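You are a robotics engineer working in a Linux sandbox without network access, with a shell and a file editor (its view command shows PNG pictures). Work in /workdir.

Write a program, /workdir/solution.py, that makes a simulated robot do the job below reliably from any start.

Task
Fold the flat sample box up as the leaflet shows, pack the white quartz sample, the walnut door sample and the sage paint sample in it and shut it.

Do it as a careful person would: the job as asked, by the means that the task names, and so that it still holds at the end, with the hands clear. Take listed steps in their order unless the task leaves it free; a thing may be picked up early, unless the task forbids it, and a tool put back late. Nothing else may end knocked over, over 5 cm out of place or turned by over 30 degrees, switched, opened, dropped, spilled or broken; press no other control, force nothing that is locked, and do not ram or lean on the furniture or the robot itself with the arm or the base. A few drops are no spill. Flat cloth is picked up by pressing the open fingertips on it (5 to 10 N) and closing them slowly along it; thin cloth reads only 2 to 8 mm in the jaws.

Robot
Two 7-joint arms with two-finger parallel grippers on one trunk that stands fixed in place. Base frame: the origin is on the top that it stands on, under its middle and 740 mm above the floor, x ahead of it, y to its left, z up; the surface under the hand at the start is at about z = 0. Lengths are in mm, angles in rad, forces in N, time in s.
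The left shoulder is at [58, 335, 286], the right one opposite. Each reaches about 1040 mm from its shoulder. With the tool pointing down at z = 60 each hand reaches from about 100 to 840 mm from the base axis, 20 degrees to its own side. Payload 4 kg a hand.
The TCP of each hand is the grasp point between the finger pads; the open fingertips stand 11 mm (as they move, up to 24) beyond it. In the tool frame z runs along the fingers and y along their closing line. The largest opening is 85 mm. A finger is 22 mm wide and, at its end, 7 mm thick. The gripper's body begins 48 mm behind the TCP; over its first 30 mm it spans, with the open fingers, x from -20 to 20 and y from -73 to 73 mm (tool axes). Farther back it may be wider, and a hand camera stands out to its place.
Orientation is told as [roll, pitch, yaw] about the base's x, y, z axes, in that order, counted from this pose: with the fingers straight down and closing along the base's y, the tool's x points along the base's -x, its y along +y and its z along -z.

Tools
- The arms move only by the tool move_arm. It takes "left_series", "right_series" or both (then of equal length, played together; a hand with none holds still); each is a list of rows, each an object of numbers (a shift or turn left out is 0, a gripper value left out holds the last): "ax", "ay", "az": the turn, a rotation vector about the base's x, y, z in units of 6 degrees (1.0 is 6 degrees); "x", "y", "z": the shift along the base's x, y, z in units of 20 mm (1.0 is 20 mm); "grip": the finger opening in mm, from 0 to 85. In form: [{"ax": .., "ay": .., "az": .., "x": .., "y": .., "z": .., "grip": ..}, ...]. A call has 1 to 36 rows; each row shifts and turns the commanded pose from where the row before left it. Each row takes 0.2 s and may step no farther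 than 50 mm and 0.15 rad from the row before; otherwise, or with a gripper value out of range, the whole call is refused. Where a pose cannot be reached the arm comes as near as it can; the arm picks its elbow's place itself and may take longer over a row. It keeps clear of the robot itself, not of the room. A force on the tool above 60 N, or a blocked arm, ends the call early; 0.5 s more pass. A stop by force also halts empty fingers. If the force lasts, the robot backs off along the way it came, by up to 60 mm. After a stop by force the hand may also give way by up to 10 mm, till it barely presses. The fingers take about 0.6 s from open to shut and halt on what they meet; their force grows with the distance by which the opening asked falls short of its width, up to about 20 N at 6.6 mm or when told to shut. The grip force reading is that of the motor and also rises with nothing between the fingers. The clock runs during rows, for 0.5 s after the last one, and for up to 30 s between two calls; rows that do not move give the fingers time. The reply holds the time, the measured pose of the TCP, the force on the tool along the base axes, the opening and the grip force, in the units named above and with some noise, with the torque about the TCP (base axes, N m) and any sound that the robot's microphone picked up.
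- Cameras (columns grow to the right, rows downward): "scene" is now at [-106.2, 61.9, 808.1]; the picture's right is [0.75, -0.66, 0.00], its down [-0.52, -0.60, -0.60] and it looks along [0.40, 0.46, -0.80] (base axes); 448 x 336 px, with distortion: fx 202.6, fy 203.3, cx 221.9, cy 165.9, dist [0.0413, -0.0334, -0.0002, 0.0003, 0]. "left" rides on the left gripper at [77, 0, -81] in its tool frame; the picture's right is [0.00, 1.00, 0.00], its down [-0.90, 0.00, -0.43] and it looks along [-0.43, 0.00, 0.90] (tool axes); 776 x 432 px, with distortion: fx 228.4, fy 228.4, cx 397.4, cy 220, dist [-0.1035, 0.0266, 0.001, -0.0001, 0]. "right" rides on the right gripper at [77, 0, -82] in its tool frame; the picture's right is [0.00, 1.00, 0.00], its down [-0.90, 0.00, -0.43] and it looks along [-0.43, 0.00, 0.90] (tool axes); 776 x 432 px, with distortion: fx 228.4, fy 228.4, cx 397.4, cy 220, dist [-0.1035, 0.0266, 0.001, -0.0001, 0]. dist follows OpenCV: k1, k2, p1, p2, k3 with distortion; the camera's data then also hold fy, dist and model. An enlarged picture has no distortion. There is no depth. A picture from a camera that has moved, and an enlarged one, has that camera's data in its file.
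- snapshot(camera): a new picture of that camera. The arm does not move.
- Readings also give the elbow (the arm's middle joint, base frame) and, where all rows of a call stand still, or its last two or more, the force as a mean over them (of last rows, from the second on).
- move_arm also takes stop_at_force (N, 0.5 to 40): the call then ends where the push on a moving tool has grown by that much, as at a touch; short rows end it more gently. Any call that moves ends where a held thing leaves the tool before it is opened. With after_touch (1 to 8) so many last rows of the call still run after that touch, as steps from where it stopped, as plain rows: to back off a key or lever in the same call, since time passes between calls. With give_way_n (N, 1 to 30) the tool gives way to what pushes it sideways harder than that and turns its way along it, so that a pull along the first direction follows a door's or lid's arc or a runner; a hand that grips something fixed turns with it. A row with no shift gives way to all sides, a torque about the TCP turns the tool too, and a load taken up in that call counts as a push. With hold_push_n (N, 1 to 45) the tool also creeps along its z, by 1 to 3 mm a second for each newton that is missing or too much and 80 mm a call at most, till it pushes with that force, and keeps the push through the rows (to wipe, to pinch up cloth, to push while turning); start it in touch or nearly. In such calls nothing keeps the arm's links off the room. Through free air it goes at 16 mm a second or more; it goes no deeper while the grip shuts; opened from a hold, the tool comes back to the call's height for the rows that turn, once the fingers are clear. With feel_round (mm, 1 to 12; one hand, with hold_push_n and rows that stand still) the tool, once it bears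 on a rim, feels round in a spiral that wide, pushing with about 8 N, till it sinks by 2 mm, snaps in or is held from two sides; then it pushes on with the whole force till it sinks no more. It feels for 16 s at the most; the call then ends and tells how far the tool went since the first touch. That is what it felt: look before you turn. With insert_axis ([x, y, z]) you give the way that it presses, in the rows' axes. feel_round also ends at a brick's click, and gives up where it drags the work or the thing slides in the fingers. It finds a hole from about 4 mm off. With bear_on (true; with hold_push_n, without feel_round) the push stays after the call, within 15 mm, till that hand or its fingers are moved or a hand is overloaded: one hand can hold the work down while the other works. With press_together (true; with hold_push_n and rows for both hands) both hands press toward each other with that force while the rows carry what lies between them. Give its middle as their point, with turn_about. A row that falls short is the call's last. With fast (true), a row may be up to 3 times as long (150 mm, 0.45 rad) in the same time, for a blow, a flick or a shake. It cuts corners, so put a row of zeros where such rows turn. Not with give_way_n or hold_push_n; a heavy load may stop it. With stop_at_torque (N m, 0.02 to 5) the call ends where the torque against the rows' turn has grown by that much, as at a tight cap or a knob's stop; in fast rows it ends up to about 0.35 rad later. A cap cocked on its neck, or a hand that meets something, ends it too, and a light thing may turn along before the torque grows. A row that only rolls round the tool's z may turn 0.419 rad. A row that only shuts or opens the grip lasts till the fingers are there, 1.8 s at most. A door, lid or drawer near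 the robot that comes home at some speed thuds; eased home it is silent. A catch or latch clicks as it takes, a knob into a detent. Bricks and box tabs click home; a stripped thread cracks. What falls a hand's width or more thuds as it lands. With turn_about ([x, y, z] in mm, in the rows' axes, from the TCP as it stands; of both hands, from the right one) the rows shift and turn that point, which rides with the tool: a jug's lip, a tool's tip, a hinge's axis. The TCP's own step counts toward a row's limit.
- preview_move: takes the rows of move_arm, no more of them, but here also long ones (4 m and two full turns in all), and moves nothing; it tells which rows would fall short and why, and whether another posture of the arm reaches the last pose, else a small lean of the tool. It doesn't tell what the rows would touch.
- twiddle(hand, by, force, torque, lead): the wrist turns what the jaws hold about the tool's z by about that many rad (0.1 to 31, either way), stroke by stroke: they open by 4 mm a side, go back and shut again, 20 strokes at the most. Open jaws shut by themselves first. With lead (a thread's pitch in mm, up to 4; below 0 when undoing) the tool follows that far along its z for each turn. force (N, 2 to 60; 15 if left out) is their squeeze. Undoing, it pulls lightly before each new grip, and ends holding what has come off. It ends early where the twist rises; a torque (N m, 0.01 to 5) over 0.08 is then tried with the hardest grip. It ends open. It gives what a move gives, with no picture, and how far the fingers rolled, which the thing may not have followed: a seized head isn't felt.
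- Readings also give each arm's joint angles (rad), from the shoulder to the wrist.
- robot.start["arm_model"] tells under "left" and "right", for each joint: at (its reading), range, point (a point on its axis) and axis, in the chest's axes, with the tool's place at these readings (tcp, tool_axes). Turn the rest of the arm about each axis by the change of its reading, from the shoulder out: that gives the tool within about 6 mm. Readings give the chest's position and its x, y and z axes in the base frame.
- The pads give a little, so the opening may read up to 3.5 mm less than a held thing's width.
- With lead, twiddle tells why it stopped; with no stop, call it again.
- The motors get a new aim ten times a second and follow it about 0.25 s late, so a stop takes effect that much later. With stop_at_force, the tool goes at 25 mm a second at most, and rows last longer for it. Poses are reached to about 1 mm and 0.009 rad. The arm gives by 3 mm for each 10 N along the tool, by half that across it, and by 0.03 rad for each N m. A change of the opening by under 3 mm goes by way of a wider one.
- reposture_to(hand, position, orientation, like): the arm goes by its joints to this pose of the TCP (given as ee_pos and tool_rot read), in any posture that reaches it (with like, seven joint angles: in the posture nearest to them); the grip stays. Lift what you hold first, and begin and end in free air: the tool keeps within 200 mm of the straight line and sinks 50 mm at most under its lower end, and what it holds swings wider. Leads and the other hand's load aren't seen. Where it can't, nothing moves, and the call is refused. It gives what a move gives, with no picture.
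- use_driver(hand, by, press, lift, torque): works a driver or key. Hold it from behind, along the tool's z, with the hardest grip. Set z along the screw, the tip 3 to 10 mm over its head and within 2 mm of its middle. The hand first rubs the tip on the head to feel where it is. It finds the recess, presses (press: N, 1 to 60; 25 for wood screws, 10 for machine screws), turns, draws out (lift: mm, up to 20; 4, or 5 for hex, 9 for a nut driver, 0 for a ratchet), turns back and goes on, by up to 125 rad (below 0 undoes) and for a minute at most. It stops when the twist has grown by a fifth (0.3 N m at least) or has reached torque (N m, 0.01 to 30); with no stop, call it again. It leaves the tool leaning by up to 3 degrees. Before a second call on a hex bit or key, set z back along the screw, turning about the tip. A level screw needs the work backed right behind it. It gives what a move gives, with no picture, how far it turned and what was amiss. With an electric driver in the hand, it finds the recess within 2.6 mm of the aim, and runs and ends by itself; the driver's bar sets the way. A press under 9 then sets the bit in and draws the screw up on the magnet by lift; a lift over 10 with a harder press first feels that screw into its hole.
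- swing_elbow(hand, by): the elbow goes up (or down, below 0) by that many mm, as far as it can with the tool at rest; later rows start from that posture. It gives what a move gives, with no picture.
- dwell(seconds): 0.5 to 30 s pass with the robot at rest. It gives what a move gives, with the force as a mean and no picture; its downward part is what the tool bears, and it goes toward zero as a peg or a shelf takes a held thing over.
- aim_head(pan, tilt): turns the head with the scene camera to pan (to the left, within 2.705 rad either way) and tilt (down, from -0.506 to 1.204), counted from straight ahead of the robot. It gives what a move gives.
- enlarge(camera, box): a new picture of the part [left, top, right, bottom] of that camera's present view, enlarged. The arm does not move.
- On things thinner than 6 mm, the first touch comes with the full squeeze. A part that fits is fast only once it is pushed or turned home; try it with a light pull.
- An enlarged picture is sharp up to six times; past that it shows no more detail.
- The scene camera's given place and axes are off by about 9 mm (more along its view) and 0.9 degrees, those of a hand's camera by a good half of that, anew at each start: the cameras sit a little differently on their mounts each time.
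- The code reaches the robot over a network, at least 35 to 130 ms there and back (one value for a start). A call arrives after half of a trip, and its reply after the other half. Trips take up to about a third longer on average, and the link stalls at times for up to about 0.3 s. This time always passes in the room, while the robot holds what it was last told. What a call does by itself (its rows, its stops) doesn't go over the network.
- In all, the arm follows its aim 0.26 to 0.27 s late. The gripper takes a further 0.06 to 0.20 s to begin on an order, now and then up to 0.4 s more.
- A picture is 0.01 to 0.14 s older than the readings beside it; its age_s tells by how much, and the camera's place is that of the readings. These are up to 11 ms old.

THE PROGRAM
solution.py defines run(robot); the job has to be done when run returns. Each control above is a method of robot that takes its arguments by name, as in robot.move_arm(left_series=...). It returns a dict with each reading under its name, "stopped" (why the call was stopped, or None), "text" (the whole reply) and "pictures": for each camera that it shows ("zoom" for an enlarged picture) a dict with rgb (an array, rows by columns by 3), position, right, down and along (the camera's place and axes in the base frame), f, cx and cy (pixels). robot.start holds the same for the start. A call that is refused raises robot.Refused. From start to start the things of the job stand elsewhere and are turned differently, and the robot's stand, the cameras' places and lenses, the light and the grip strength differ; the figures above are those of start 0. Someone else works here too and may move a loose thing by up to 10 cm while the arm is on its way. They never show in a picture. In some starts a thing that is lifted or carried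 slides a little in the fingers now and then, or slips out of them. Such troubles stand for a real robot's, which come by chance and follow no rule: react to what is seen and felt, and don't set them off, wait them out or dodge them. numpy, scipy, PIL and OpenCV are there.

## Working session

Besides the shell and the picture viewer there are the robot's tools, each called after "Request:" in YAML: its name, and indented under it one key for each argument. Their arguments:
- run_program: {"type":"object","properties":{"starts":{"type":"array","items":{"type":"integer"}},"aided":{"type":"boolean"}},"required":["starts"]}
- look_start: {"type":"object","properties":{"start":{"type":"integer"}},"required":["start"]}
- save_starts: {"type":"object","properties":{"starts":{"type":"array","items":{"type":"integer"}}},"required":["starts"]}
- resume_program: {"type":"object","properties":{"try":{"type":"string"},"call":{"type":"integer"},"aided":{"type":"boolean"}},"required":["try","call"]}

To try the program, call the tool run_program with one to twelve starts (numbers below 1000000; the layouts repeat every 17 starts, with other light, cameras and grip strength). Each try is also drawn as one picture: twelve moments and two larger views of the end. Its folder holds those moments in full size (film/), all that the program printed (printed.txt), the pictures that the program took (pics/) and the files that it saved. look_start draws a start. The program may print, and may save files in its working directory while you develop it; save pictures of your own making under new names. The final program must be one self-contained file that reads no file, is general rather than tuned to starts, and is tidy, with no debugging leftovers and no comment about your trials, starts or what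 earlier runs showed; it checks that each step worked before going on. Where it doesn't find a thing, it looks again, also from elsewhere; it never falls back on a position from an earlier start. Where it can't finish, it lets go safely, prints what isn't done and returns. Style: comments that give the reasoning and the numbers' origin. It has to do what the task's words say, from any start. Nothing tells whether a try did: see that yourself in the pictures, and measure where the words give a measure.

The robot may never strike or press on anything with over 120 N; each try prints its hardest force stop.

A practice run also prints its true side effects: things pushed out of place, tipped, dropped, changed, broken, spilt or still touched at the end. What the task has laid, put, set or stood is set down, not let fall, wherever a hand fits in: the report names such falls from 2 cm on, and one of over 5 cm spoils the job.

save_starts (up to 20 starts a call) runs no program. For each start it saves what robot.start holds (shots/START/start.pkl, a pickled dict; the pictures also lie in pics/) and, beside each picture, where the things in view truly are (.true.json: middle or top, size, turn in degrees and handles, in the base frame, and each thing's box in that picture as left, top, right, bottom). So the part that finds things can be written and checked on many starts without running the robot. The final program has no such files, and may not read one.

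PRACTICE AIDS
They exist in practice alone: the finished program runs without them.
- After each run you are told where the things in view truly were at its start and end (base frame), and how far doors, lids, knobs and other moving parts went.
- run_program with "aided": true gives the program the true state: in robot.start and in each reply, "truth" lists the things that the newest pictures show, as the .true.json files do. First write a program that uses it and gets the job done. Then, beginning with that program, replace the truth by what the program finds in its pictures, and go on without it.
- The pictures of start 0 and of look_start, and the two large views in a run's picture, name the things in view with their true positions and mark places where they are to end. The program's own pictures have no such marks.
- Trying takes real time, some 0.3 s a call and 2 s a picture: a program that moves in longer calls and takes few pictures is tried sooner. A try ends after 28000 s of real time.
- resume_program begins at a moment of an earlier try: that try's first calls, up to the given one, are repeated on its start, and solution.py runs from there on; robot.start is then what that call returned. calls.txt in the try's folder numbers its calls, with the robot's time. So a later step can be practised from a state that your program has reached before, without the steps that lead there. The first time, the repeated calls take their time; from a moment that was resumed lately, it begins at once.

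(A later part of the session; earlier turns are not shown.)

```bash
cd /workdir; cat dev/src/60_eyes.py; cat dev/watch.py
```

```text
# --------------------------------------------------------------------------- what is where

def rectangle(x, y):
    return np.array([(-x, -y, 0), (x, -y, 0), (x, y, 0), (-x, y, 0)], float)


BOX_PRISMS = Prisms([outline(name) for name in PANELS], CARD, 6.0)
# The inner wall's two tabs stand out by 3 mm.
BOX_PRISMS.point[(BOX_PRISMS.point[:, 0] == INNER_END) & (np.abs(np.abs(BOX_PRISMS.point[:, 1]) - 50.5) < 16), 0] += 3
SAMPLE_PRISM = Prisms([rectangle(*SAMPLE_HALF[:2])], 2 * SAMPLE_HALF[2], 5.0)
SAMPLE_TOP = Prisms([rectangle(*SAMPLE_HALF[:2])], 0.2, 5.0)
# The leaflet, measured in pictures: a sheet that leans back by 30 degrees over a flat foot.
# Its frame: origin under the foot's middle, y to the back.
SHEET_PRISM = Prisms([rectangle(209.5, 152.5)], 2.0, 10.0)
SHEET_FRAME = turn(EX, 60.0), np.array([0.0, -20.0, 132.0])
FOOT_PRISM = Prisms([rectangle(210, 97)], 4.0, 50.0)
LEAFLET_SOLIDS = Solids([solid(SHEET_FRAME[1], (210, 153, 0), SHEET_FRAME[0], 4),
                         solid((0, 0, 0), (210, 96, 0), rounding=4),
                         solid((0, 20, 80), (170, 0, 80), rounding=20)])


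def lying(prisms, place, height=0.0, kind=None):
    return Thing(prisms, kind, lambda _: {0: (np.eye(3), height * UP)}, place, {})


def body_spheres():
    """The robot's fixed parts as strings of spheres."""
    centres, radii = [], []
    for middle, axes, half, rounding in ROBOT_BODY.items[:-1]:
        along = np.argmax(half)
        for t in np.linspace(-1, 1, int(half[along] / 12) + 2):
            centres.append(middle + t * half[along] * axes[:, along])
            radii.append(rounding + np.sort(half)[1])
    return np.array(centres), np.array(radii)


def best_rectangle(weights):
    """Rows and columns of the block round the middle of an array that has the greatest sum."""
    middle = len(weights) // 2
    bounds = [[middle - 8, middle + 8], [middle - 8, middle + 8]]
    for axis in (0, 1) * 4:
        low, high = bounds[1 - axis]
        running = np.r_[0, np.cumsum(np.moveaxis(weights, axis, 0)[:, low:high].sum(1))]
        bounds[axis] = [running[:middle].argmin(), middle + running[middle:].argmax()]
    return running[bounds[1][1]] - running[bounds[1][0]], bounds


def sample_thing(name, place, floor):
    """What shows of a sample. On the table, the white one's flanks are as grey as the table."""
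    kind = name.split()[0]
    if kind == "white" and not floor:
        return lying(SAMPLE_TOP, place, 2 * SAMPLE_HALF[2], kind)
    return lying(SAMPLE_PRISM, place, floor, kind)


class Eyes:
    """Finds the table, the leaflet, the box and the samples in pictures, and keeps track of them."""

    def __init__(self, hands):
        self.hands = hands
        self.mounts = {camera: np.zeros(6) for camera in CAMERAS}
        self.greys = {}  # the table's tones in each camera
        self.room = self.leaflet = self.box = None
        self.loose = {}  # the place of each sample that is not packed
        self.packed = {}  # the places of the others, in the box's frame
        self.heights = dict.fromkeys(BERTHS, 0.0)  # of each sample's underside

    @property
    def place(self):
        return self.box.place

    @property
    def angles(self):
        return self.box.angles

    @property
    def samples(self):
        return {**self.loose, **{name: outside(self.place, spot) for name, spot in self.packed.items()}}

    def sample_solids(self, but=None):
        return Solids(sample_solid(spot) for name, spot in self.samples.items() if name != but)

    # ---- pictures

    def view(self, camera, reply=None):
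        """The picture that a reply holds, or a new one."""
        reply = reply or self.hands.call("snapshot", camera=camera)
        centres, radii = [[part] for part in body_spheres()]
        for hand, arm in self.hands.arms.items():
            readings = reply if hand + "_ee_pos" in reply else self.hands.reply
            centres.append(arm.spheres(readings[hand + "_joint angles"], readings[hand + "_grip_width"]))
            radii.append(RADII)
        view = View(camera, reply["pictures"][camera], self.mounts[camera],
                    (np.vstack(centres), np.concatenate(radii)))
        self.prepare([view], "box")
        return view

    def head_views(self, pans):
        """Pictures of the table from the head, turned to these sides."""
        for pan in pans:
            self.hands.call("aim_head", pan=float(pan), tilt=1.1)
            yield self.view("scene")

    def lens(self, hand):
        """The place of a hand's camera in the tool's frame."""
        start = self.hands.robot.start
        P, R = tool_pose(start, hand)
        return R.T @ (start["pictures"][hand]["position"] - P)

    def prepare(self, views, subject):
        """Readies pictures for a look at one thing: all the others are in its way."""
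        things = {name: lying(SAMPLE_PRISM, spot, self.heights[name])
                  for name, spot in self.samples.items()}
        if self.leaflet:
            things.update(leaflet=self.leaflet, foot=lying(FOOT_PRISM, self.leaflet.place))
        if self.box:
            things["box"] = self.box
        for view in views:
            depths = {name: thing.depth(view) for name, thing in things.items()}
            ground = view.ground()
            # The robot stands on the table: till the edges are known, the grey round it counts.
            table = self.room.on_table(ground) > 0 if self.room else np.linalg.norm(ground, axis=1) < 450
            tone = tones(view.log[::GRID, ::GRID]).reshape(-1, 3)
            grey = (table & np.isinf(np.min([view.robot, *depths.values()], 0)) & (tone[:, 2] > 3.8)
                    & (np.abs(tone[:, 0]) < 0.22) & (np.abs(tone[:, 1]) < 0.16))
            if grey.sum() > 150:
                # Until the leaflet is found, its lighter and warmer paper is among these pixels.
                self.greys[view.camera] = np.percentile(tone[grey], 50 if self.leaflet else 25, axis=0)
            others = [depth for name, depth in depths.items() if name != subject]
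            view.prepare(np.min([view.robot, *others], 0), None if subject in BERTHS else table,
                         self.greys.get(view.camera, (0, 0, 4.9)))

    # ---- the first look round

    def find_leaflet(self, views):
        """The leaflet stands within reach, and faces the robot more than not."""
        places = lattice(np.zeros(3), (850, 850, 177), (20, 20, 6))
        back = (turn(UP, places[:, 2]) @ EY * places)[:, :2].sum(1)
        places = places[(back > 100) & (np.hypot(*places[:, :2].T) < 850)]
        leaflet = Thing(SHEET_PRISM, "paper", lambda _: {0: SHEET_FRAME}, np.zeros(3), {})
        self.prepare(views, "leaflet")
        leaflet.search(views, places, overhead=True)
        self.leaflet = leaflet

    def find_blank(self, views):
        places = lattice(np.zeros(3), (800, 800, 177), (20, 20, 6))
        box = Thing(BOX_PRISMS, "card", panel_frames, np.zeros(3), {})
        self.prepare(views, "box")
        box.search(views, places[self.room.on_table(places) > 30], overhead=True)
        self.box = box

    def seek_box(self, views):
        """Looks for the box near where it was, and then as far off as it may have been moved."""
        self.prepare(views, "box")
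        for reach in ((0, 0, 0), (120, 120, 36)):
            box = self.box.changed()
            box.search(views, lattice(box.place, reach, (20, 20, 6)))
            box.fit(views, {"place": 10}, (6, 4))
            if box.borne_out(views, 4) > 0.6:
                self.box = box
                return True
        return False

    def calibrate(self, close, far):
        """Fits the blank's place and the cameras' mounts to pictures taken from several sides;
        tells if they all agree then."""
        for reaches in ((10, 7, 5, 3), (3, 2, 1.5, 1.5)):
            self.prepare(close, "box")
            self.box.fit(close, {"place": 15}, reaches, HANDS)
        self.prepare(far, "box")
        self.box.fit(far, {"place": 0.1}, (20, 12, 8), ["scene"])
        return min(self.box.borne_out([view]) for view in close) > 0.7

    def follow_leaflet(self, views):
        self.prepare(views, "leaflet")
        self.leaflet.fit(views, {"place": 15}, (14, 8, 5, 3))
        return np.mean(self.leaflet.agreement(views, 3)[2] > 0.45) > 0.6

    def find_room(self, views, spare):
        """The table is the rectangle round the robot that holds the most grey; a wall rises from
        the edge behind the leaflet. The furniture is taken as larger by `spare`."""
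        cell, half = 8.0, 150
        points = np.stack([*np.mgrid[-half:half + 1, -half:half + 1] * cell,
                           np.zeros((2 * half + 1,) * 2)], -1)
        self.prepare(views, None)
        grey, brown = (sum(view.sample(view.evidence(kind), points) * 1200 * view.origin[2]
                           / ((points - view.origin) ** 2).sum(-1) for view in views)
                       for kind in ("table", "card"))
        weights = np.clip(grey, -1, 1) - 0.03  # what no picture shows is not counted on
        if not self.box:  # what is brown may then be the blank as well as a floor or a wall
            weights[brown > 0] = -0.25
        weights[(LEAFLET_SOLIDS.moved(*placed(self.leaflet.place)).distance(points) < 0)] = 0.5
        found = []
        for yaw in self.leaflet.place[2] + np.arange(-40, 40, 0.5):
            matrix = cv2.getRotationMatrix2D((half, half), -yaw, 1.0)
            found.append((*best_rectangle(cv2.warpAffine(np.float32(weights), matrix, weights.shape)), yaw))
        _, bounds, yaw = max(found, key=lambda fit: fit[0])
        axes = turn(UP, yaw)
        edges = [(*sign * axes[:2, axis], sign * (bounds[axis][sign > 0] - half - 0.5) * cell)
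                 for axis in (0, 1) for sign in (-1, 1)]
        wall = solid(axes[:, 1] * (edges[3][2] + 500), (3000, 500, 3000), axes, 4)
        furniture = Solids([wall]) + LEAFLET_SOLIDS.moved(*placed(self.leaflet.place))
        self.room = Room(Solids((c, A, h, r + spare) for c, A, h, r in furniture.items), edges)

    # ---- keeping track of the box

    def follow_box(self, views, worked=()):
        """Fits the box to new pictures; tells if they leave no doubt about it.

        `worked` holds a row of possible settings for each hinge that a stroke has turned. The
        other hinges only creep, and the box shifts by a few mm under a stroke.
        """
        self.prepare(views, "box")
        names = [name for options in worked for name in options[0]]
        skipped = [number for name in names for number in riding_on(name)]
        doubts = {"place": 6, **{name: 1.5 for name, angle in self.angles.items() if abs(angle) > 3}}
        box = self.box.changed()
        box.fit(views, doubts, (9, 6, 3), skipped=skipped)
        margins = [box.turn_to_fit(views, options) for options in worked]
        doubts = box.fit(views, {**doubts, **dict.fromkeys(names, 4)}, (3, 2, 1.5))
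        hits, misses = box.tally(views, 1.5)
        self.debug = margins, doubts, (hits, misses), box
        if misses > 0.7 * hits + 8:
            raise Moved("the box is not where it was")
        if hits < 1.5 * misses + 6:
            return False
        self.box = box
        return min(margins, default=9) > 4 and doubts["place"] < 1.2 and all(doubts[name] < 3 for name in names)

    # ---- the samples

    def likely_spots(self, name, views):
        """The places of patches with a sample's colour and about its size, the likeliest first."""
        kind, found = name.split()[0], []
        # How much lighter white is than the table depends on the shadows and on the exposure.
        for view, level in itertools.product(views, (0.0, 0.5, 1.0, 1.5) if kind == "white" else (0.0,)):
            mask = np.uint8(view.likeness(kind) > level)
            for border in cv2.findContours(mask, cv2.RETR_LIST, cv2.CHAIN_APPROX_NONE)[0]:
                if len(border) < 14:
                    continue
                corners = view.ground(border, SAMPLE_HALF[2] * (1 + (kind == "white")))
                middle, sides, yaw = cv2.minAreaRect(np.float32(corners[:, :2]))
                spot = np.array([*middle, yaw + 90 * (sides[1] > sides[0])])
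                misfit = np.abs(np.log((np.sort(sides)[::-1] + 1) / (2 * SAMPLE_HALF[:2]))).sum()
                if misfit < 0.9 and self.room.on_table(spot) > -20 and view.sees(np.array([*middle, 40.0])):
                    found.append((misfit + np.linalg.norm(corners[0] - view.origin) / 1000, spot))
        spots = []
        for _, spot in sorted(found, key=lambda entry: entry[0]):
            if all(np.linalg.norm((spot - other)[:2]) > 15 for other in spots):
                spots.append(spot)
        return spots[:8]

    def colour_share(self, name, view, spot):
        """How much of a sample's top has its colour, were it on this spot; None if it is not in
        good sight. A low camera sees too little of the top, and a far one sees it too coarsely."""
        face = lattice(np.zeros(3), (40, 16, 0), (10, 8, 1)) + (self.heights[name] + 21) * UP
        face = on_places(face, spot)
        ray, shown = face.mean(0) - view.origin, view.sees(face)
        if np.linalg.norm(ray) > min(-1.9 * ray[2], 650) or shown.mean() < 0.5:
            return None
        return np.mean(view.sample(view.likeness(name.split()[0]), face[shown]) > 0)

    def fit_sample(self, name, view, spot):
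        """Notes a sample's place if the picture shows its colour and its outline near this spot."""
        thing = sample_thing(name, spot, self.heights[name])
        if (self.colour_share(name, view, spot) is None
                or thing.fit([view], {"place": 10}, (12, 8, 5, 3, 2))["place"] > 2.5
                or thing.borne_out([view], 1.5) < 0.72
                or (self.colour_share(name, view, thing.place) or 0) < 0.6):
            return False
        yaw = self.loose.get(name, spot)[2]
        self.loose[name] = np.r_[thing.place[:2], yaw + wrap(thing.place[2] - yaw, 180)]
        return True

    def follow_sample(self, name, views):
        """Looks for a sample where it was, and then anywhere in these pictures; True if found."""
        def fits(spot):
            nearest = sorted(views, key=lambda view: np.linalg.norm(view.origin - spot * [1, 1, 0]))
            return any(self.fit_sample(name, view, spot) for view in nearest)

        self.prepare(views, name)
        return name in self.loose and fits(self.loose[name]) or any(map(fits, self.likely_spots(name, views)))

    def is_gone(self, name, view):
        """Whether a picture clearly shows that a sample is not on its spot."""
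        self.prepare([view], name)
        share = self.colour_share(name, view, self.loose[name])
        return share is not None and share < 0.4

    def least_seen(self, views):
        """The spots of the table that these pictures show worst, the nearest to the robot first."""
        spots = lattice(np.zeros(3), (1000, 1000, 0), (100, 100, 1))
        spots = spots[self.room.on_table(spots) > 0]
        spots = spots[(self.room.solids.distance(spots) > 20) & (np.linalg.norm(spots, axis=1) < 900)]
        near = np.min([np.where(view.sees(spots + 22 * UP), np.linalg.norm(spots - view.origin, axis=1), 2e3)
                       for view in views], 0)
        return spots[np.argsort(np.linalg.norm(spots, axis=1) / 3 - near)]

# ---- dev only: logs the true state beside what the program believes
import time, pickle, traceback
np.set_printoptions(suppress=True, precision=1, linewidth=200)
LOG = open('log.txt', 'w')
def log(*a):
    print(*a, file=LOG); LOG.flush()
I = lambda v: ','.join(f'{int(round(x))}' for x in v)
SHORT = lambda n: ''.join(w[0] for w in n.replace('lid flap','f l a p').split()) if ' ' in n else n
TRUTH = {}; LAST = {}; NOW = [0]
def take_truth(r):
    NOW[0] = r.get('time_s', NOW[0])
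    for t in r.get('truth') or []: TRUTH[t['name'].replace('flat sample box ', '')] = t
def true_place(n='flat sample box'):
    b = TRUTH[n]; return np.array([*b['centre'][:2], b['yaw']-90.*(n == 'flat sample box')])
def true_angles():
    return {n: t['now'] for n, t in TRUTH.items() if 'now' in t}
def changed():
    if 'flat sample box' not in TRUTH: return ''
    now = {SHORT(n): f'{a:.0f}' for n, a in sorted(true_angles().items())}
    now['box'] = f"{I(true_place())}t{TRUTH['flat sample box']['tilt']}"
    now.update({n[:2].upper(): I(true_place(n)) + f"z{TRUTH[n]['centre'][2]:.0f}" for n in BERTHS if n in TRUTH})
    out = ' '.join(f'{n}={a}' for n, a in now.items() if LAST.get(n, '0') != a and (a != '-0' or n in LAST and LAST[n] not in ('0', '-0'))); LAST.update(now); return out
def note(self, tag, hand):
    if tag in ('let go', 'released'): return
    h = self.hands; R, t = placed(self.seen.place); P, rot = h.pose(hand)
    log(f"{NOW[0]:5.0f} {tag} {hand[0]} tip={I(R.T@(P+tip_reach(h.width(hand))*rot[:,2]-t))} e={I(R.T@(P-h.aim[hand][0]))} F={I(R.T@h.force(hand))} w={h.width(hand):.0f} oF={I(R.T@h.force(OTHER[hand]))}", changed())
def trace(self, *a):
    more = []; e = self.seen
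    if a[0] == 'look':
        ta = true_angles()
        if 'flat sample box' in TRUTH:
            d = inside(true_place(), e.place); d[2] = wrap(d[2])
            more = ['err', d, ' '.join(f'{SHORT(n)}{e.angles.get(n, 0) - v:+.0f}' for n, v in ta.items() if abs(e.angles.get(n, 0) - v) > 3.5), changed()]
        else: more = [I(e.place), ' '.join(f'{SHORT(n)}{v:.0f}' for n, v in e.angles.items() if abs(LAST.get(n, 0) - v) > 3)]; LAST.update(e.angles)
    if a[0] in ('sample', 'laid', 'missing', 'TROUBLE'): more = [changed()]
    if a[0] == '==': more = [f'call {CALLS[0]} cpu {time.process_time():.0f}']
    log(f'{NOW[0]:5.0f}', *[np.round(x, 1) if isinstance(x, (float, np.ndarray)) else x for x in a], *more)
    if a[0] == 'TROUBLE': note(self, 'trouble', 'left'); note(self, 'trouble', 'right')
    if a[0] in ('==', 'TROUBLE'): keep(tag=a[0], state=state_of(self))
Job.note, Job.trace = note, trace
def state_of(job):
    e = job.seen
    return dict(mounts=e.mounts, greys=e.greys, edges=e.room.edges, furniture=e.room.furniture.items, leaflet=e.leaflet.place, place=e.place, angles=e.angles, loose=e.loose, packed=e.packed, heights=e.heights,
                todo=job.todo, holder=job.holder, clicks=job.hands.clicks, grip=job.hands.grip, reply={**job.hands.reply, 'pictures': {}}, call=CALLS[0], start={**job.hands.robot.start, 'pictures': {}})
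def keep(**more):
    with open('data.pkl', 'ab') as f: pickle.dump(dict(truth=dict(TRUTH), time=NOW[0], **more), f)
CALLS = [0]
def call(self, control, _inner=Hands.call, **k):
    r = _inner(self, control, **k); take_truth(r); CALLS[0] += 1
    for l in r['text'].split('\n'):
        if l.startswith('heard') or 'stopped in' in l and 'stop_at_force' not in k or 'blocked' in l or 'limit' in l: log('      HEARD', f"{NOW[0]:.0f}", l[:130])
    return r
Hands.call = call
def view(self, camera, reply=None, _inner=Eyes.view):
    reply = reply or self.hands.call('snapshot', camera=camera); p = reply['pictures'][camera]
    keep(tag='view', camera=camera, reply={**reply, 'pictures': {camera: {**p, 'rgb': cv2.imencode('.png', p['rgb'])[1]}}}, hands={**self.hands.reply, 'pictures': {}},
         prior=self.box and dict(place=self.place, angles=self.angles, loose=self.loose, packed=self.packed, heights=self.heights))
    return _inner(self, camera, reply)
Eyes.view = view
def run(robot, _inner=run):
    take_truth(robot.start)
    try: _inner(robot)
    except Exception: log(traceback.format_exc()); raise
    robot.dwell(seconds=3)
    for c in HANDS: take_truth(robot.snapshot(camera=c))
    log('END', NOW[0], changed())
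```

```bash
cd /workdir; cat dev/src/40_plan.py
```

```text
# --------------------------------------------------------------------------- planning

SWIVELS = (0.0, -0.45, 0.45)  # elbow places that are tried, in rad from its highest
MARGIN = 8.0  # least room (mm) between the spheres and the furniture
JOINT_MARGIN = 13.0  # least room to a joint's limit along a stroke, as mm at 150 mm from the joint
ARM_GAP = 14.0  # least room between the two arms
HOLD_FORCE = 40.0  # N with which one hand holds the box down, if its arm can bear that
FAIR_SCORE = 30.0  # below this score of a step, the hands lean far or have little room

# The robot's own fixed parts: the arms' columns, the head's foot, its bracket, pole and head.
ROBOT_BODY = Solids([
    solid((60, 330, 145), (0, 0, 145), rounding=52),
    solid((60, -330, 145), (0, 0, 145), rounding=52),
    solid((0, 0, 30), (0, 0, 30), rounding=50),
    solid((-9, 0, 105), (76, 20, 15), rounding=10),
    solid((-79, 0, 452), (0, 0, 357), turn(EY, -13.1), 34),
    solid((-150, 0, 790), (0, 0, 0), rounding=150)])


def on_places(points, places):
    """Points of the box's frame in the room, for any batch of places."""
    R, t = placed(places)
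    return points @ np.swapaxes(R, -1, -2) + t[..., None, :]


class Room:
    """What stands still: the furniture, the robot's body, and the table's free edges."""

    def __init__(self, furniture, edges):
        self.furniture, self.solids = furniture, furniture + ROBOT_BODY
        self.edges = np.array(edges, float)  # each: outward normal (x, y), distance from the origin

    def on_table(self, points):
        return (self.edges[:, 2] - points[..., :2] @ self.edges[:, :2].T).min(-1)

    def cut_off(self, spot, inner):
        """Takes the table to end well short of this spot, as seen from a place on it."""
        edge = self.edges[np.argmax(self.edges[:, :2] @ (spot - inner)[:2])]
        edge[2] = min(edge[2], edge[:2] @ spot[:2] - 80)

    def box_gap(self, points, places):
        """Room between the box and all this. Flat card passes under the robot's feet."""
        high = points[points[:, 2] > 6]
        gap = self.furniture.distance(on_places(points, places)).min(-1)
        return np.minimum(gap, ROBOT_BODY.distance(on_places(high, places)).min(-1, initial=1e3))


def densify(P, R, opening, step, angle=0.13):
    """Cuts a path of poses into steps of at most `step` mm and `angle` rad, without the first."""
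    opening = np.broadcast_to(np.asarray(opening, float), len(P))
    parts = [[], [], []]
    for k in range(1, len(P)):
        swing = rotvec(R[k] @ R[k - 1].T)
        count = int(np.ceil(max(np.linalg.norm(P[k] - P[k - 1]) / step,
                                np.linalg.norm(swing) / angle, 1)))
        t = np.arange(1, count + 1) / count
        parts[0].append(P[k - 1] + t[:, None] * (P[k] - P[k - 1]))
        parts[1].append(Rotation.from_rotvec(t[:, None] * swing).as_matrix() @ R[k - 1])
        parts[2].append(opening[k - 1] + t * (opening[k] - opening[k - 1]))
    return [np.concatenate(part) for part in parts]


class Ways:
    """The ways in which a hand could make one stroke: its key poses, in the frame of the work.

    `make(*choice)` gives the poses and openings for each of `choices`, (cost, choice) pairs.
    Ways in which the hand would meet the table or `beside` are left out at once.
    """

    def __init__(self, make, choices, beside=Solids(), room=3.0):
        choices, self.beside = list(choices), beside
        P, R, opening = (np.array(a, float) for a in zip(*(make(*c) for _, c in choices)))
        balls = hand_spheres(P, R, opening)
        free = np.minimum(beside.distance(balls), balls[..., 2]) - HAND_RADII
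        keep = np.flatnonzero(free[..., FINGER_SPHERES:].min((1, 2)) > room)
        self.P, self.R, self.opening, self.balls = P[keep], R[keep], opening[keep], balls[keep]
        self.tips = self.P + TIP * self.R[..., 2]
        self.cost = np.array([choices[i][0] for i in keep], float)
        self.choices = [choices[i][1] for i in keep]

    def rate(self, arm, place, room, raised, margin):
        """The ways open to an arm, best first: their numbers, swivels, scores and spheres."""
        R, t = placed(place)
        P, rot = self.P @ R.T + t, R @ self.R
        span = np.linalg.norm(P - arm.hand * rot[..., 2] - arm.shoulder, axis=-1)
        index = np.flatnonzero(((span > 243 + margin) & (span < 722 - margin)).all(1))
        balls = self.balls[index] @ R.T + t
        free = (room.distance(balls) - HAND_RADII).min((1, 2), initial=1e3)
        index, balls, free = (a[free > margin] for a in (index, balls, free))
        found = []
        for swivel in SWIVELS:
            wrist, elbow, spare = arm.elbow(P[index], rot[index], swivel)
            links = arm.link_spheres(wrist, elbow)
            clear = np.minimum((room + raised).distance(links), links[..., 2]) - LINK_RADII
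            least = np.minimum(free, np.minimum(clear.min(2), spare).min(1, initial=1e3))
            score = np.minimum(least, 30) - self.cost[index] - 8 * abs(swivel)
            found.append([a[least > margin] for a in (
                index, np.full(len(index), swivel), score, np.concatenate([balls, links], -2))])
        found = [np.concatenate(a) for a in zip(*found)]
        order = np.argsort(-found[2], kind="stable")
        return [a[order] for a in found]

    def path(self, index, place):
        R, t = placed(place)
        return self.P[index] @ R.T + t, R @ self.R[index], self.opening[index]


class Step:
    """One piece of work: what the working hand does, and where the other may hold the box down."""

    def __init__(self, work, hold, stages, footing, shove=None, workers=HANDS):
        self.work, self.hold, self.workers = work, hold, workers
        self.raised = raised_solids(stages[0])  # standing panels, which the arms have to pass
        self.points = np.vstack([box_points(angles, 40.0) for angles in stages])
        self.footing = footing  # points that have to be over the table
        self.shove = shove  # the force (box's frame) that the work puts on the box, if it matters

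    def rate_work(self, arms, worker, place, room, margin):
        return self.work.rate(arms[worker], place, room, self.raised.moved(*placed(place)), margin)

    def spare_hold(self, arm, place, ways, holds):
        """By how much (N) friction outdoes the shove, for these ways and holds.

        The table and the holding fingers each hold 0.4 of the push; less off the shove's line,
        since the box then turns.
        """
        size = np.linalg.norm(self.shove)
        across = np.cross(UP, self.shove / size)
        offset = np.abs(self.work.tips[ways, 1, None] - self.hold.tips[holds, -1]) @ np.abs(across)
        push = np.minimum(arm.bearable(on_places(self.hold.P[holds, -1], place)), HOLD_FORCE)
        return 0.8 * push / (1 + offset / 110) - size

    def pairs(self, arms, place, room, margin=MARGIN, most=10):
        """Who does what and how, best first: (score, worker, way, swivel, hold, swivel)."""
        raised = self.raised.moved(*placed(place))
        found = []
        for worker in self.workers:
            ways, swivels, scores, balls = self.rate_work(arms, worker, place, room, margin)
            if not len(ways):
                continue
            if self.hold is None:
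                found += [(s + 55, worker, w, v, None, None)
                          for w, v, s in zip(ways, swivels, scores)]
                continue
            holds = self.hold.rate(arms[OTHER[worker]], place, room, raised, margin)
            if not len(holds[0]):
                continue
            # A spread of each hand's ways is compared, to keep the table of gaps small.
            mine, theirs = spread(len(ways), most), spread(len(holds[0]), 6 * most)
            swept = balls[mine].reshape(len(mine), -1, 3)
            gaps = gap_between(swept, np.tile(RADII, balls.shape[1]), holds[3][theirs, -1], RADII)
            total = scores[mine, None] + holds[2][theirs] + 0.5 * np.minimum(gaps, 50)
            fits = gaps > ARM_GAP + margin - MARGIN
            if self.shove is not None:
                spare = self.spare_hold(arms[OTHER[worker]], place, ways[mine], holds[0][theirs])
                total, fits = total - 2 * np.clip(10 - spare, 0, None), fits & (spare > 1)
            for i, j in zip(*np.nonzero(fits)):
                found.append((total[i, j], worker, ways[mine[i]], swivels[mine[i]],
                              holds[0][theirs[j]], holds[1][theirs[j]]))
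        return sorted(found, key=lambda pair: -pair[0])

    def score(self, arms, place, room, margin=MARGIN, most=10):
        """How well the step can be done with the box in this place; None if not at all."""
        if (room.box_gap(self.points, place) < margin - 4
                or room.on_table(on_places(self.footing, place)).min() < margin):
            return None
        pairs = self.pairs(arms, place, room.solids, margin, most)
        return pairs[0][0] if pairs else None


def spread(count, most):
    """At most `most` indices below `count`, thickest near the start."""
    if count <= most:
        return np.arange(count)
    t = np.arange(most)
    return t + ((count - most) * (t / (most - 1)) ** 2).astype(int)


def posture_room(arm, q, opening, around, working=False):
    """Least room (mm) of postures to the table, `around`, the joints' ends and the arm itself."""
    balls = arm.spheres(q, opening)
    height = balls[..., 2].copy()
    if working:
        height[..., :len(HAND_RADII)] = 1e3  # the hand's own height is part of the stroke
    free = np.minimum(around.distance(balls), height) - RADII
    hand, upper = balls[..., :len(HAND_RADII) - 2, None, :], balls[..., None, -len(UPPER_ARM):, :]
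    own = np.linalg.norm(hand - upper, axis=-1) - HAND_RADII[:-2, None] - RADII[-len(UPPER_ARM):]
    return np.minimum(np.minimum(free.min(-1), own.min((-1, -2))), arm.joint_room(q))


def arm_solids(arm, q, opening):
    """An arm at rest as an obstacle to the other one."""
    return Solids(solid(c, (0, 0, 0), rounding=r + ARM_GAP - MARGIN)
                  for c, r in zip(arm.spheres(q, opening), RADII))


def joint_line(a, b, step=0.05):
    return np.linspace(a, b, int(np.abs(b - a).max() / step) + 2)


def find_route(arm, start, goal, room_of, rng):
    """Joint waypoints round everything that room_of sees, or None: two trees grown to meet."""
    ends = room_of(np.array([start, goal])) - 1.5

    def free(a, b):
        # Away from its ends a route keeps twice the usual room, since it is driven fast.
        line = joint_line(a, b)
        gone = np.stack([np.abs(line - q).max(1) for q in (start, goal)], 1)
        return (room_of(line) > np.minimum(ends + 40 * gone, 2 * MARGIN).min(1)).all()

    def raised(q, by):
        _, _, P, R = arm.forward(q)
        P = P + np.linspace(0, by, 8)[:, None] * UP
        return arm.follow(q, P, np.broadcast_to(R, (8, 3, 3)))[0][-1]

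    if free(start, goal):
        return [start, goal]
    trees = [[(start, None)], [(goal, None)]]
    for tree in trees:  # straight up is nearly always the way out
        for by in (70, 70, 80, 80):
            higher = raised(tree[-1][0], by)
            if free(tree[-1][0], higher):
                tree.append((higher, len(tree) - 1))

    def branch(tree, i):
        return [] if i is None else branch(tree, tree[i][1]) + [tree[i][0]]

    def meeting():
        for i, j in sorted(itertools.product(*(range(len(t)) for t in trees)), key=sum):
            yield i, j
        for n in range(900):
            side = n % 2
            aim = start + rng.random() * (goal - start) + rng.normal(0, 0.3 + n / 600, 7)
            near = int(np.argmin([np.abs(q - aim).max() for q, _ in trees[side]]))
            base = trees[side][near][0]
            new = base + (aim - base) * min(1, 0.5 / np.abs(aim - base).max())
            if free(base, new):
                trees[side].append((new, near))
                other = int(np.argmin([np.abs(q - new).max() for q, _ in trees[1 - side]]))
                yield (other, len(trees[1]) - 1) if side else (len(trees[0]) - 1, other)

    for i, j in meeting():
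        if free(trees[0][i][0], trees[1][j][0]):
            route = branch(trees[0], i) + branch(trees[1], j)[::-1]
            short = [0]
            while short[-1] < len(route) - 1:
                short.append(next(k for k in range(len(route) - 1, short[-1], -1)
                                  if k == short[-1] + 1 or free(route[short[-1]], route[k])))
            return [route[k] for k in short]
    return None


def cheapest_ways(tolls, cell, starts):
    """Costs of the ways from some cells of a grid to all, and each cell's forerunner on them.

    A mm of way costs the toll of its cell, whose sizes are `cell`. A third axis goes round.
    """
    number, ends, costs = np.arange(tolls.size).reshape(tolls.shape), [], []
    for move in itertools.product((-1, 0, 1), repeat=tolls.ndim):
        if move > (0,) * tolls.ndim:
            pairs = np.array([n[1:-1, 1:-1].ravel() for n in (number, np.roll(number, move, range(tolls.ndim)))])
            cost = np.linalg.norm(np.multiply(move, cell)) * tolls.ravel()[pairs].mean(0)
            ends.append(pairs[:, np.isfinite(cost)])
            costs.append(cost[np.isfinite(cost)])
    graph = sparse.csr_matrix((np.concatenate(costs), np.hstack(ends)), shape=(tolls.size,) * 2)
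    return csgraph.dijkstra(graph, False, starts, True)


def way_to(cell, before):
    cells = [cell]
    while before[cells[0]] >= 0:
        cells.insert(0, before[cells[0]])
    return cells


class Lanes:
    """The ways on which a hanging hand can take a sample low over the table, round what is tall."""

    CELL = 25.0
    SPOTS = np.stack([*np.mgrid[-40:41, -40:41] * CELL, np.zeros((81, 81))], -1).reshape(-1, 3)

    def __init__(self, room, box, arm, start):
        # About the radii of the sample, the gripper and the wrist, at their heights.
        spare = [room.solids.distance(self.SPOTS + z * UP) - radius
                 for z, radius in ((40, 50), (130, 70), (300, 55))]
        span = np.linalg.norm((self.SPOTS - arm.shoulder)[:, :2], axis=1)
        spare = np.min([*spare, room.on_table(self.SPOTS) - 10, span - 240, 740 - span], 0)
        climb = np.max([z * (box.distance(self.SPOTS + z * UP) < 65) for z in range(60, 260, 20)], 0)
        self.tolls = (1 + np.clip(3 - spare / 20, 0, None) ** 3 + (climb / 80) ** 3).reshape(81, 81)
        self.start = start[:2]
        self.costs, self.before = self.ways_from(start)

    def ways_from(self, spot):
        nearest = np.linalg.norm(self.SPOTS[:, :2] - spot[:2], axis=1).argmin()
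        return cheapest_ways(self.tolls, [self.CELL] * 2, nearest)

    def lines_to(self, goal):
        """Smooth lines to a spot: the cheapest, and then two that keep away from the earlier ones."""
        costs, before = self.ways_from(goal)
        costs = costs + self.costs
        for _ in range(3):
            via = costs.argmin()
            line = self.SPOTS[way_to(via, self.before) + way_to(via, before)[-2::-1], :2]
            costs[spatial.cKDTree(line).query(self.SPOTS[:, :2])[0] < 70] = np.inf
            yield np.vstack([self.start, ndimage.gaussian_filter1d(line, 1.5, 0, mode="nearest")[1:-1], goal[:2]])


class Slides:
    """All the places to which the box can be slid from where it lies, and the easiest ways."""

    CELL, TURN = 20.0, 7.5
    ARM = 3.5  # mm of travel that count as much as a degree of turn
    FLOOR = np.array([(x, y, 0) for x in (-60, 60) for y in (-60, 60)], float)

    def __init__(self, room, arms, angles, place, samples):
        self.room, self.arms, self.samples = room, arms, samples
        self.points = box_points(angles, 36.0)
        self.grips = np.array([crease(wall)[0] for wall in standing_walls(angles)]).reshape(-1, 3)
        count = self.count = np.array([61, 61, round(360 / self.TURN)])
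        origin = (30, 30, 0)
        cells = np.stack(np.indices(count), -1) - origin
        self.places = (place + cells * [self.CELL, self.CELL, self.TURN]).reshape(-1, 3)
        self.start = np.ravel_multi_index(origin, count)
        middles = self.places * [1, 1, 0]
        maybe = np.flatnonzero((room.on_table(middles) > 60)
                               & (room.furniture.distance(middles) > FLOOR_Y))
        self.gaps, self.tolls = np.full(len(self.places), -99.0), np.ones(len(self.places))
        for part in np.array_split(maybe, len(maybe) // 4000 + 1):
            self.gaps[part] = self.gap(self.places[part])
            self.tolls[part] = self.toll(self.places[part], self.gaps[part])
        least = min(4.0, self.gaps[self.start] - 1.5)  # it may begin nearly touching something
        self.costs, self.before = cheapest_ways(np.where(self.gaps > least, self.tolls, np.inf).reshape(count),
                                                [self.CELL, self.CELL, self.TURN * self.ARM], self.start)

    def toll(self, places, gaps):
        """The cost of a mm of way: more where room is scarce, where a sample lies, and where no
        hand could stand upright over a wall to hold it."""
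        grips = on_places(self.grips, places)
        clear = np.min([self.room.solids.distance(grips + z * UP) - 55 for z in (130, 300)], 0)
        spans = np.array([np.linalg.norm((grips - arm.shoulder)[..., :2], axis=-1)
                          for arm in self.arms.values()])
        ease = np.minimum(np.minimum(spans - 260, 690 - spans).max(0), clear).max(-1, initial=-200)
        met = self.samples.distance(on_places(self.points * [1, 1, 0], places)).min(-1) < 22
        return (1 + np.clip(30 - gaps, 0, None) ** 2 / 60 + 40 * (gaps < 4) + 1.5 * met
                + np.clip(-ease / 15, 0, None) ** 2)

    def gap(self, places):
        footing = self.room.on_table(on_places(self.FLOOR, places)).min(-1)
        return np.minimum(self.room.box_gap(self.points, places), footing)

    def line(self, a, b):
        size = np.linalg.norm((b - a) * [1, 1, self.ARM])
        return np.linspace(a, b, int(size / 15) + 2)

    def path(self, index):
        """The way to a place, straightened where that costs no more, and finely cut."""
        def no_worse(i, j):
            line = self.line(places[i], places[j])
            gaps = self.gap(line)
            return (gaps.min() > min(self.gaps[cells[i:j + 1]].min() - 2, 22)
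                    and self.toll(line, gaps).mean() < self.tolls[cells[i:j + 1]].mean() * 1.2 + 0.5)

        cells = way_to(index, self.before)
        places = self.places[cells]
        places[:, 2] = np.degrees(np.unwrap(np.radians(places[:, 2])))
        path, i = [places[:1]], 0
        while i < len(cells) - 1:
            j = next(j for j in range(len(cells) - 1, i, -1) if j == i + 1 or no_worse(i, j))
            path.append(self.line(places[i], places[j])[1:])
            i = j
        return np.vstack(path)

    def best_for(self, steps, shunned, rng):
        """Places that suit the first step and as many after it as can be, the best ones first.

        Places are drawn by lot until some dozens suit; from the best of these it climbs on.
        """
        worth = {}

        def rate(index):
            if index not in worth:
                place, scores = self.places[index], []
                for step in steps if allowed[index] else ():
                    score = step.score(self.arms, place, self.room, 2 * MARGIN, 6)
                    if score is None or scores and score < FAIR_SCORE:
                        break
                    scores.append(score)
                worth[index] = (7 * len(scores) + min(scores) + np.mean(scores) / 2
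                                - self.costs[index] / 60 if scores else -np.inf)
            return worth[index]

        def near(place):
            apart = np.abs(self.places - place)
            return (apart[:, :2].max(1) < 50) & (np.abs(wrap(apart[:, 2])) < 20)

        allowed = np.isfinite(self.costs) & (self.gaps > 14)
        for place in shunned:
            allowed &= ~near(place)
        lots = np.flatnonzero(allowed)
        lots = lots[np.argsort(rng.random(len(lots)) * (self.costs[lots] + 600))]
        suited = list(itertools.islice((i for i in lots[:3000] if rate(i) > -np.inf), 70))
        steps_round = np.vstack([np.eye(3, dtype=int), -np.eye(3, dtype=int)])
        for best in sorted(suited, key=rate)[-3:]:
            for stride in (2, 2, 2, 1, 1):
                cells = np.unravel_index(best, self.count) + stride * steps_round
                best = max([best, *np.ravel_multi_index(cells.T, self.count, ("clip", "clip", "wrap"))],
                           key=rate)
        for index in sorted(worth, key=rate, reverse=True):
            if allowed[index] and rate(index) > -np.inf:
                allowed &= ~near(self.places[index])
                yield index
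```

```bash
cd /workdir; cat dev/src/50_motion.py dev/src/30_box.py
```

```text
# --------------------------------------------------------------------------- moving

def tool_pose(reply, hand):
    return (np.array(reply[hand + "_ee_pos"], float),
            Rotation.from_euler("xyz", reply[hand + "_tool_rot"]).as_matrix() @ TOOL_DOWN)


class Hands:
    """Sends paths of TCP poses to the robot and keeps its newest readings."""

    def __init__(self, robot):
        self.robot, self.reply = robot, robot.start
        self.arms = {hand: Arm(robot.start, hand) for hand in HANDS}
        self.aim = {hand: self.pose(hand) for hand in HANDS}  # rows count from the last aim
        self.passed = 0  # how many of its poses the last stopped move had passed
        self.grip = {hand: min(self.width(hand), 85.0) for hand in HANDS}
        self.clicks = 0  # how many have been heard

    def call(self, control, **arguments):
        try:
            reply = getattr(self.robot, control)(**arguments)
        except self.robot.Refused as refusal:
            raise NoRoute(f"the robot refused: {refusal}")
        self.clicks += "".join(re.findall(r"heard:.*", reply["text"])).count("click")
        return reply

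    def pose(self, hand):
        return tool_pose(self.reply, hand)

    def joints(self, hand):
        return np.array(self.reply[hand + "_joint angles"], float)

    def force(self, hand):
        return np.array(self.reply[hand + "_ft_force"], float)

    def give(self, hand):
        return self.arms[hand].give(self.joints(hand))[1]

    def width(self, hand):
        return float(self.reply[hand + "_grip_width"])

    def move(self, hand, P, R=None, opening=None, step=45.0, angle=0.14, **options):
        """Goes through the poses in rows of at most `step` mm; tells why it stopped, if it did."""
        P = np.reshape(P, (-1, 3))
        R = np.broadcast_to(self.aim[hand][1] if R is None else R, (len(P), 3, 3))
        opening = np.broadcast_to(self.grip[hand] if opening is None else opening, len(P))
        keys = (np.vstack([self.aim[hand][0], P]), np.concatenate([self.aim[hand][1][None], R]))
        numbers = densify(*keys, np.arange(len(P) + 1), step, angle)[2]
        P, R, opening = densify(*keys, np.r_[self.grip[hand], opening], step, angle)
        done = 0
        while done < len(P):
            rows, (at, facing) = [], self.aim[hand]
            for k in range(done, min(done + 36, len(P))):
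                values = np.r_[(P[k] - at) / 20, np.degrees(rotvec(R[k] @ facing.T)) / 6]
                rows.append(dict(zip(("x", "y", "z", "ax", "ay", "az"), values.tolist())))
                # The jaws take a step of under 3 mm by way of a wider opening, so gather those.
                change = abs(opening[k] - self.grip[hand])
                if change >= 3.5 or (change > 1.5 and k == len(P) - 1):
                    rows[-1]["grip"] = self.grip[hand] = float(np.clip(opening[k], 0, 85))
                at, facing = P[k], R[k]
            done += len(rows)
            self.reply = self.call("move_arm", **{hand + "_series": rows}, **options)
            self.aim[hand] = at, facing
            why = self.reply["stopped"] or ("out of reach" in self.reply["text"] and "out of reach")
            # A stop or a kept push shifts the robot's aim; in free air it is where the hand is.
            astray = (np.linalg.norm(self.force(hand)) < 3
                      and np.linalg.norm(self.pose(hand)[0] - at) > 3)
            if why or astray or "hold_push_n" in options:
                self.aim[hand] = self.pose(hand)
            if why:
                row = re.search(r"in row (\d+)", why)
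                at_row = done - len(rows) + (int(row.group(1)) - 1 if row else 0)
                self.passed = int(np.ceil(numbers[min(at_row, len(P) - 1)] - 1e-6)) - 1
                self.grip[hand] = float(opening[min(at_row, len(P) - 1)])
                return why
        return None

    def must_move(self, hand, P, R=None, opening=None, **options):
        why = self.move(hand, P, R, opening, **options)
        if why:
            raise Trouble(f"the {hand} hand was stopped: {why}")

    def glide(self, hand, P, R, opening, **options):
        """A move in which card may come and go between the fingers.

        The robot stops when it does, as if it had dropped something; the path then goes on.
        """
        for _ in range(8):
            why = self.move(hand, P, R, opening, **options)
            if not why or "left the tool" not in why:
                break
            P, R, opening = P[self.passed:], R[self.passed:], opening[self.passed:]
        return why

    def work(self, hand, P, R, opening, **options):
        why = self.glide(hand, P, R, opening, **options)
        if why:
            raise Trouble(f"the {hand} hand was stopped: {why}")

    def shift(self, hand, by, **options):
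        return self.move(hand, self.aim[hand][0] + by, **options)

    def wait(self, hand, rows=2, **options):
        """Rows that stand still: the arm catches up, and the force is read as a mean."""
        return self.move(hand, np.tile(self.aim[hand][0], (rows, 1)), **options)

    def settle(self, hand, position):
        """Makes up for the arm's give: shifts the aim till the TCP itself is in this position."""
        for _ in range(3):
            short = position - self.pose(hand)[0]
            if np.linalg.norm(short) > 1:
                self.work(hand, np.tile(self.aim[hand][0] + np.clip(short, -6, 6), (3, 1)),
                          np.tile(self.aim[hand][1], (3, 1, 1)), [self.grip[hand]] * 3)

    def bear_down(self, hand, force, rows, sideways=np.zeros(3), **options):
        """Presses down with up to this force, and sideways with that; tells the force it took.

        The arm gives aslant, and pressing straight down would drag the box along. So the tool
        creeps the way that the arm gives.
        """
        joints, give = self.arms[hand].give(self.joints(hand))
        axis = unit(give @ -UP)
        force = min(force, MOST_GIVE / np.linalg.norm(joints @ UP))
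        for push in force * np.array([1, 0.85, 0.7]):
            to = self.aim[hand][0] + give @ (sideways + self.force(hand) * [1, 1, 0])
            if not self.move(hand, [to] * rows, hold_push_n=float((sideways - push * UP) @ axis),
                             insert_axis=axis.tolist(), **options):
                break
        return self.force(hand)[2]

    def set_grip(self, hand, opening):
        self.grip[hand] = float(opening)
        self.reply = self.call("move_arm", **{hand + "_series": [{"grip": float(opening)}]})

    def reposture(self, hand, q):
        _, _, P, R = self.arms[hand].forward(q)
        angles = Rotation.from_matrix(R @ TOOL_DOWN).as_euler("xyz")
        self.reply = self.call("reposture_to", hand=hand, position=P.tolist(),
                               orientation=angles.tolist(), like=q.tolist())
        self.aim[hand] = self.pose(hand)
        if self.reply["stopped"]:
            raise Trouble(f"the {hand} arm was stopped: {self.reply['stopped']}")

    def travel(self, hand, goal, around, rng, opening=None, load=0.0):
        """Takes an arm through free air to the posture `goal`; False if there is no route.

        What it holds reaches no farther than `load` from the TCP. Where the robot refuses a route
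        as too near to itself, a wider one is sought.
        """
        for berth in (0, 25, 50):
            body = Solids((c, A, h, r + berth) for c, A, h, r in ROBOT_BODY.items[2:] if berth)
            try:
                return self.take_route(hand, goal, around + body, rng, opening, load)
            except NoRoute:
                continue
        return False

    def take_route(self, hand, goal, around, rng, opening, load):
        arm = self.arms[hand]
        widths = {self.grip[hand], self.grip[hand] if opening is None else opening}

        def room_of(q):
            _, _, at, facing = arm.forward(q)
            rooms = [posture_room(arm, q, width, around) for width in widths]
            rooms.append(200 * (-facing[..., 2, 2] - 0.2))  # the hand keeps hanging
            if load:
                rooms.append(np.minimum(around.distance(at), at[..., 2]) - load)
            return np.min(rooms, axis=0)

        start = self.joints(hand)
        route = find_route(arm, start, goal, room_of, rng)
        if route is None:
            return False
        line = np.vstack([joint_line(a, b, 0.06)[1:] for a, b in zip(route, route[1:])])
        _, _, P, R = arm.forward(line)
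        # Rows are three times as quick as reposture_to, but the elbow then goes its own way.
        drifted, kept = arm.follow(start, P, R)
        rest = joint_line(drifted[-1], goal)
        least = min(MARGIN + 4, room_of(np.array([start, goal])).min() - 3)
        if (kept.all() and np.abs(goal - drifted[-1]).max() < 0.8
                and room_of(np.vstack([drifted, rest])).min() > least):
            # Near things, the elbow is checked every few rows and put back if it has strayed.
            links = arm.spheres(drifted, 0)[:, len(HAND_RADII):]
            keys = row_indices(P, R)
            rows = 8 if (around.distance(links) - LINK_RADII).min() < 50 else len(keys)
            for part in np.array_split(keys, -(-len(keys) // rows)):
                self.must_move(hand, P[part], R[part], opening, step=49.0, angle=0.148)
                if part[-1] < keys[-1] and np.abs(self.joints(hand) - drifted[part[-1]]).max() > 0.1:
                    self.reposture(hand, drifted[part[-1]])
            if np.abs(self.joints(hand) - goal).max() > 0.05:
                self.reposture(hand, goal)
        else:
            if opening is not None and abs(opening - self.grip[hand]) > 1:
                self.set_grip(hand, opening)
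            for a, b in zip(route, route[1:]):
                # In short pieces, so that it has no cause to pick a path of its own.
                _, _, P, _ = arm.forward(joint_line(a, b))
                pieces = int(np.linalg.norm(np.diff(P, axis=0), axis=1).sum() / 250) + 1
                for q in np.linspace(a, b, pieces + 1)[1:]:
                    self.reposture(hand, q)
        return True


def row_indices(P, R):
    """Thins a finely cut path out to the poses that one row each can reach."""
    keys, last = [0], 0
    for k in range(1, len(P) - 1):
        turned = np.linalg.norm(rotvec(R[k + 1] @ R[last].T))
        if np.linalg.norm(P[k + 1] - P[last]) > 48 or turned > 0.145:
            keys.append(k)
            last = k
    return keys + [len(P) - 1]


# --------------------------------------------------------------------------- the box

# The blank, measured in pictures of it. Its frame: origin under the middle of the floor,
# x toward the front wall, z up. The card is 3 mm thick and creases in its middle plane.
CARD = 3.0
FLOOR_X, FLOOR_Y, WALL = 96.5, 91.5, 50.0
TOP_X, INNER_X, INNER_END = 147.7, 154.4, 201.0
LID_X, FLAP_X, FLAP_END = -147.6, -330.8, -373.4
LID_Y, WING_END = 87.7, 129.6
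EAR_X, EAR = 93.0, 58.5
SIDES = {"left": -1, "right": 1}


def make_panels():
    """name: parent, a point of the crease, the way from it to the free edge, the outline."""
    def mirrored(half):
        return half + [(x, -y) for x, y in reversed(half)]

    panels = {
        "floor": (None, (0, 0), (1, 0), mirrored([(-FLOOR_X, FLOOR_Y), (FLOOR_X, FLOOR_Y)])),
        "front wall": ("floor", (FLOOR_X, 0), (1, 0),
                       mirrored([(FLOOR_X, FLOOR_Y), (TOP_X, FLOOR_Y)])),
        "wall top": ("front wall", (TOP_X, 0), (1, 0), mirrored([(TOP_X, 88), (INNER_X, 88)])),
        "inner wall": ("wall top", (INNER_X, 0), (1, 0),
                       mirrored([(INNER_X, 88), (INNER_END, 85.5)])),
        "back wall": ("floor", (-FLOOR_X, 0), (-1, 0),
                      mirrored([(LID_X, FLOOR_Y), (-FLOOR_X, FLOOR_Y)])),
        "lid": ("back wall", (LID_X, 0), (-1, 0), mirrored([(FLAP_X, LID_Y), (LID_X, LID_Y)])),
        "lid flap": ("lid", (FLAP_X, 0), (-1, 0), mirrored([(FLAP_END, 69.5), (FLAP_X, 81.5)])),
    }
    for side, s in SIDES.items():
        hinge, edge = s * FLOOR_Y, s * (FLOOR_Y + WALL)
        panels[side + " side"] = ("floor", (0, hinge), (0, s), [
            (-EAR_X, hinge), (EAR_X, hinge), (EAR_X, edge), (-EAR_X, edge)])
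        for end, e in (("front", 1), ("back", -1)):
            panels[f"{side} {end} ear"] = (side + " side", (e * EAR_X, s * 116), (e, 0), [
                (e * x, s * y) for x, y in [(EAR_X, 94), (EAR_X + EAR, 94), (EAR_X + EAR, 129),
                                            (133, 140), (EAR_X, 140)]])
        panels[side + " lid wing"] = ("lid", (-265, s * LID_Y), (0, s), [
            (x, s * y) for x, y in [(-154.5, LID_Y), (-156, 97), (-170, 112.5), (-201, WING_END),
                                    (-307, WING_END), (-324, LID_Y)]])
    return panels


PANELS = make_panels()
PANEL_NUMBER = {name: number for number, name in enumerate(PANELS)}
EARS = [name for name in PANELS if name.endswith("ear")]
WINGS = [side + " lid wing" for side in SIDES]
ROLL = ["front wall", "wall top", "inner wall"]
LID_FLAPS = ["lid flap"] + WINGS
BACK, LID_LENGTH, LID_REACH = -LID_X - FLOOR_X, LID_X - FLAP_X, -FLAP_X - FLOOR_X


def crease(name):
    """A point of a panel's crease, the way to its free edge and the axis that folds it up."""
    _, point, out, _ = PANELS[name]
    out = np.array([*out, 0.0])
    return np.array([*point, CARD / 2]), out, np.cross(out, UP)


def riding_on(name):
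    """The numbers of a panel and of all that hang on it."""
    return [PANEL_NUMBER[name]] + [number for other in PANELS if PANELS[other][0] == name
                                   for number in riding_on(other)]


def outline(name, height=CARD / 2):
    return np.array([(x, y, height) for x, y in PANELS[name][3]], float)


def panel_frames(angles):
    """For each panel the rotation and shift from its flat place to its folded one."""
    frames = {"floor": (np.eye(3), np.zeros(3))}
    for name, (parent, *_) in PANELS.items():
        if parent:
            point, _, axis = crease(name)
            R, t = frames[parent]
            fold = turn(axis, angles.get(name, 0.0))
            frames[name] = (R @ fold, t + R @ (point - fold @ point))
    return frames


def raised_solids(angles, without=()):
    """The panels that stand off the table, in the box's frame."""
    items = []
    for name, (R, t) in panel_frames(angles).items():
        flat = outline(name)
        if name not in without and (flat @ R.T + t)[:, 2].max() > 6:
            low, high = flat.min(0), flat.max(0)
            items.append(solid(R @ (low + high) / 2 + t, (high - low) / 2, R, CARD / 2))
    return Solids(items)


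def standing_walls(angles):
    """The walls by which a hand could take the box."""
    walls = [side + " side" for side in SIDES if 70 < angles.get(side + " side", 0) < 120]
    return walls + ["front wall"] * int(angles.get("wall top", 0) > 75)


def box_points(angles, spacing=22.0, names=PANELS):
    """Points all along the panels' edges, in the box's frame."""
    frames, points = panel_frames(angles), []
    for name in names:
        R, t = frames[name]
        corners = outline(name) @ R.T + t
        for a, b in zip(corners, np.roll(corners, -1, 0)):
            count = int(np.linalg.norm(b - a) / spacing) + 1
            points.append(np.linspace(a, b, count, endpoint=False))
    return np.vstack(points)
```

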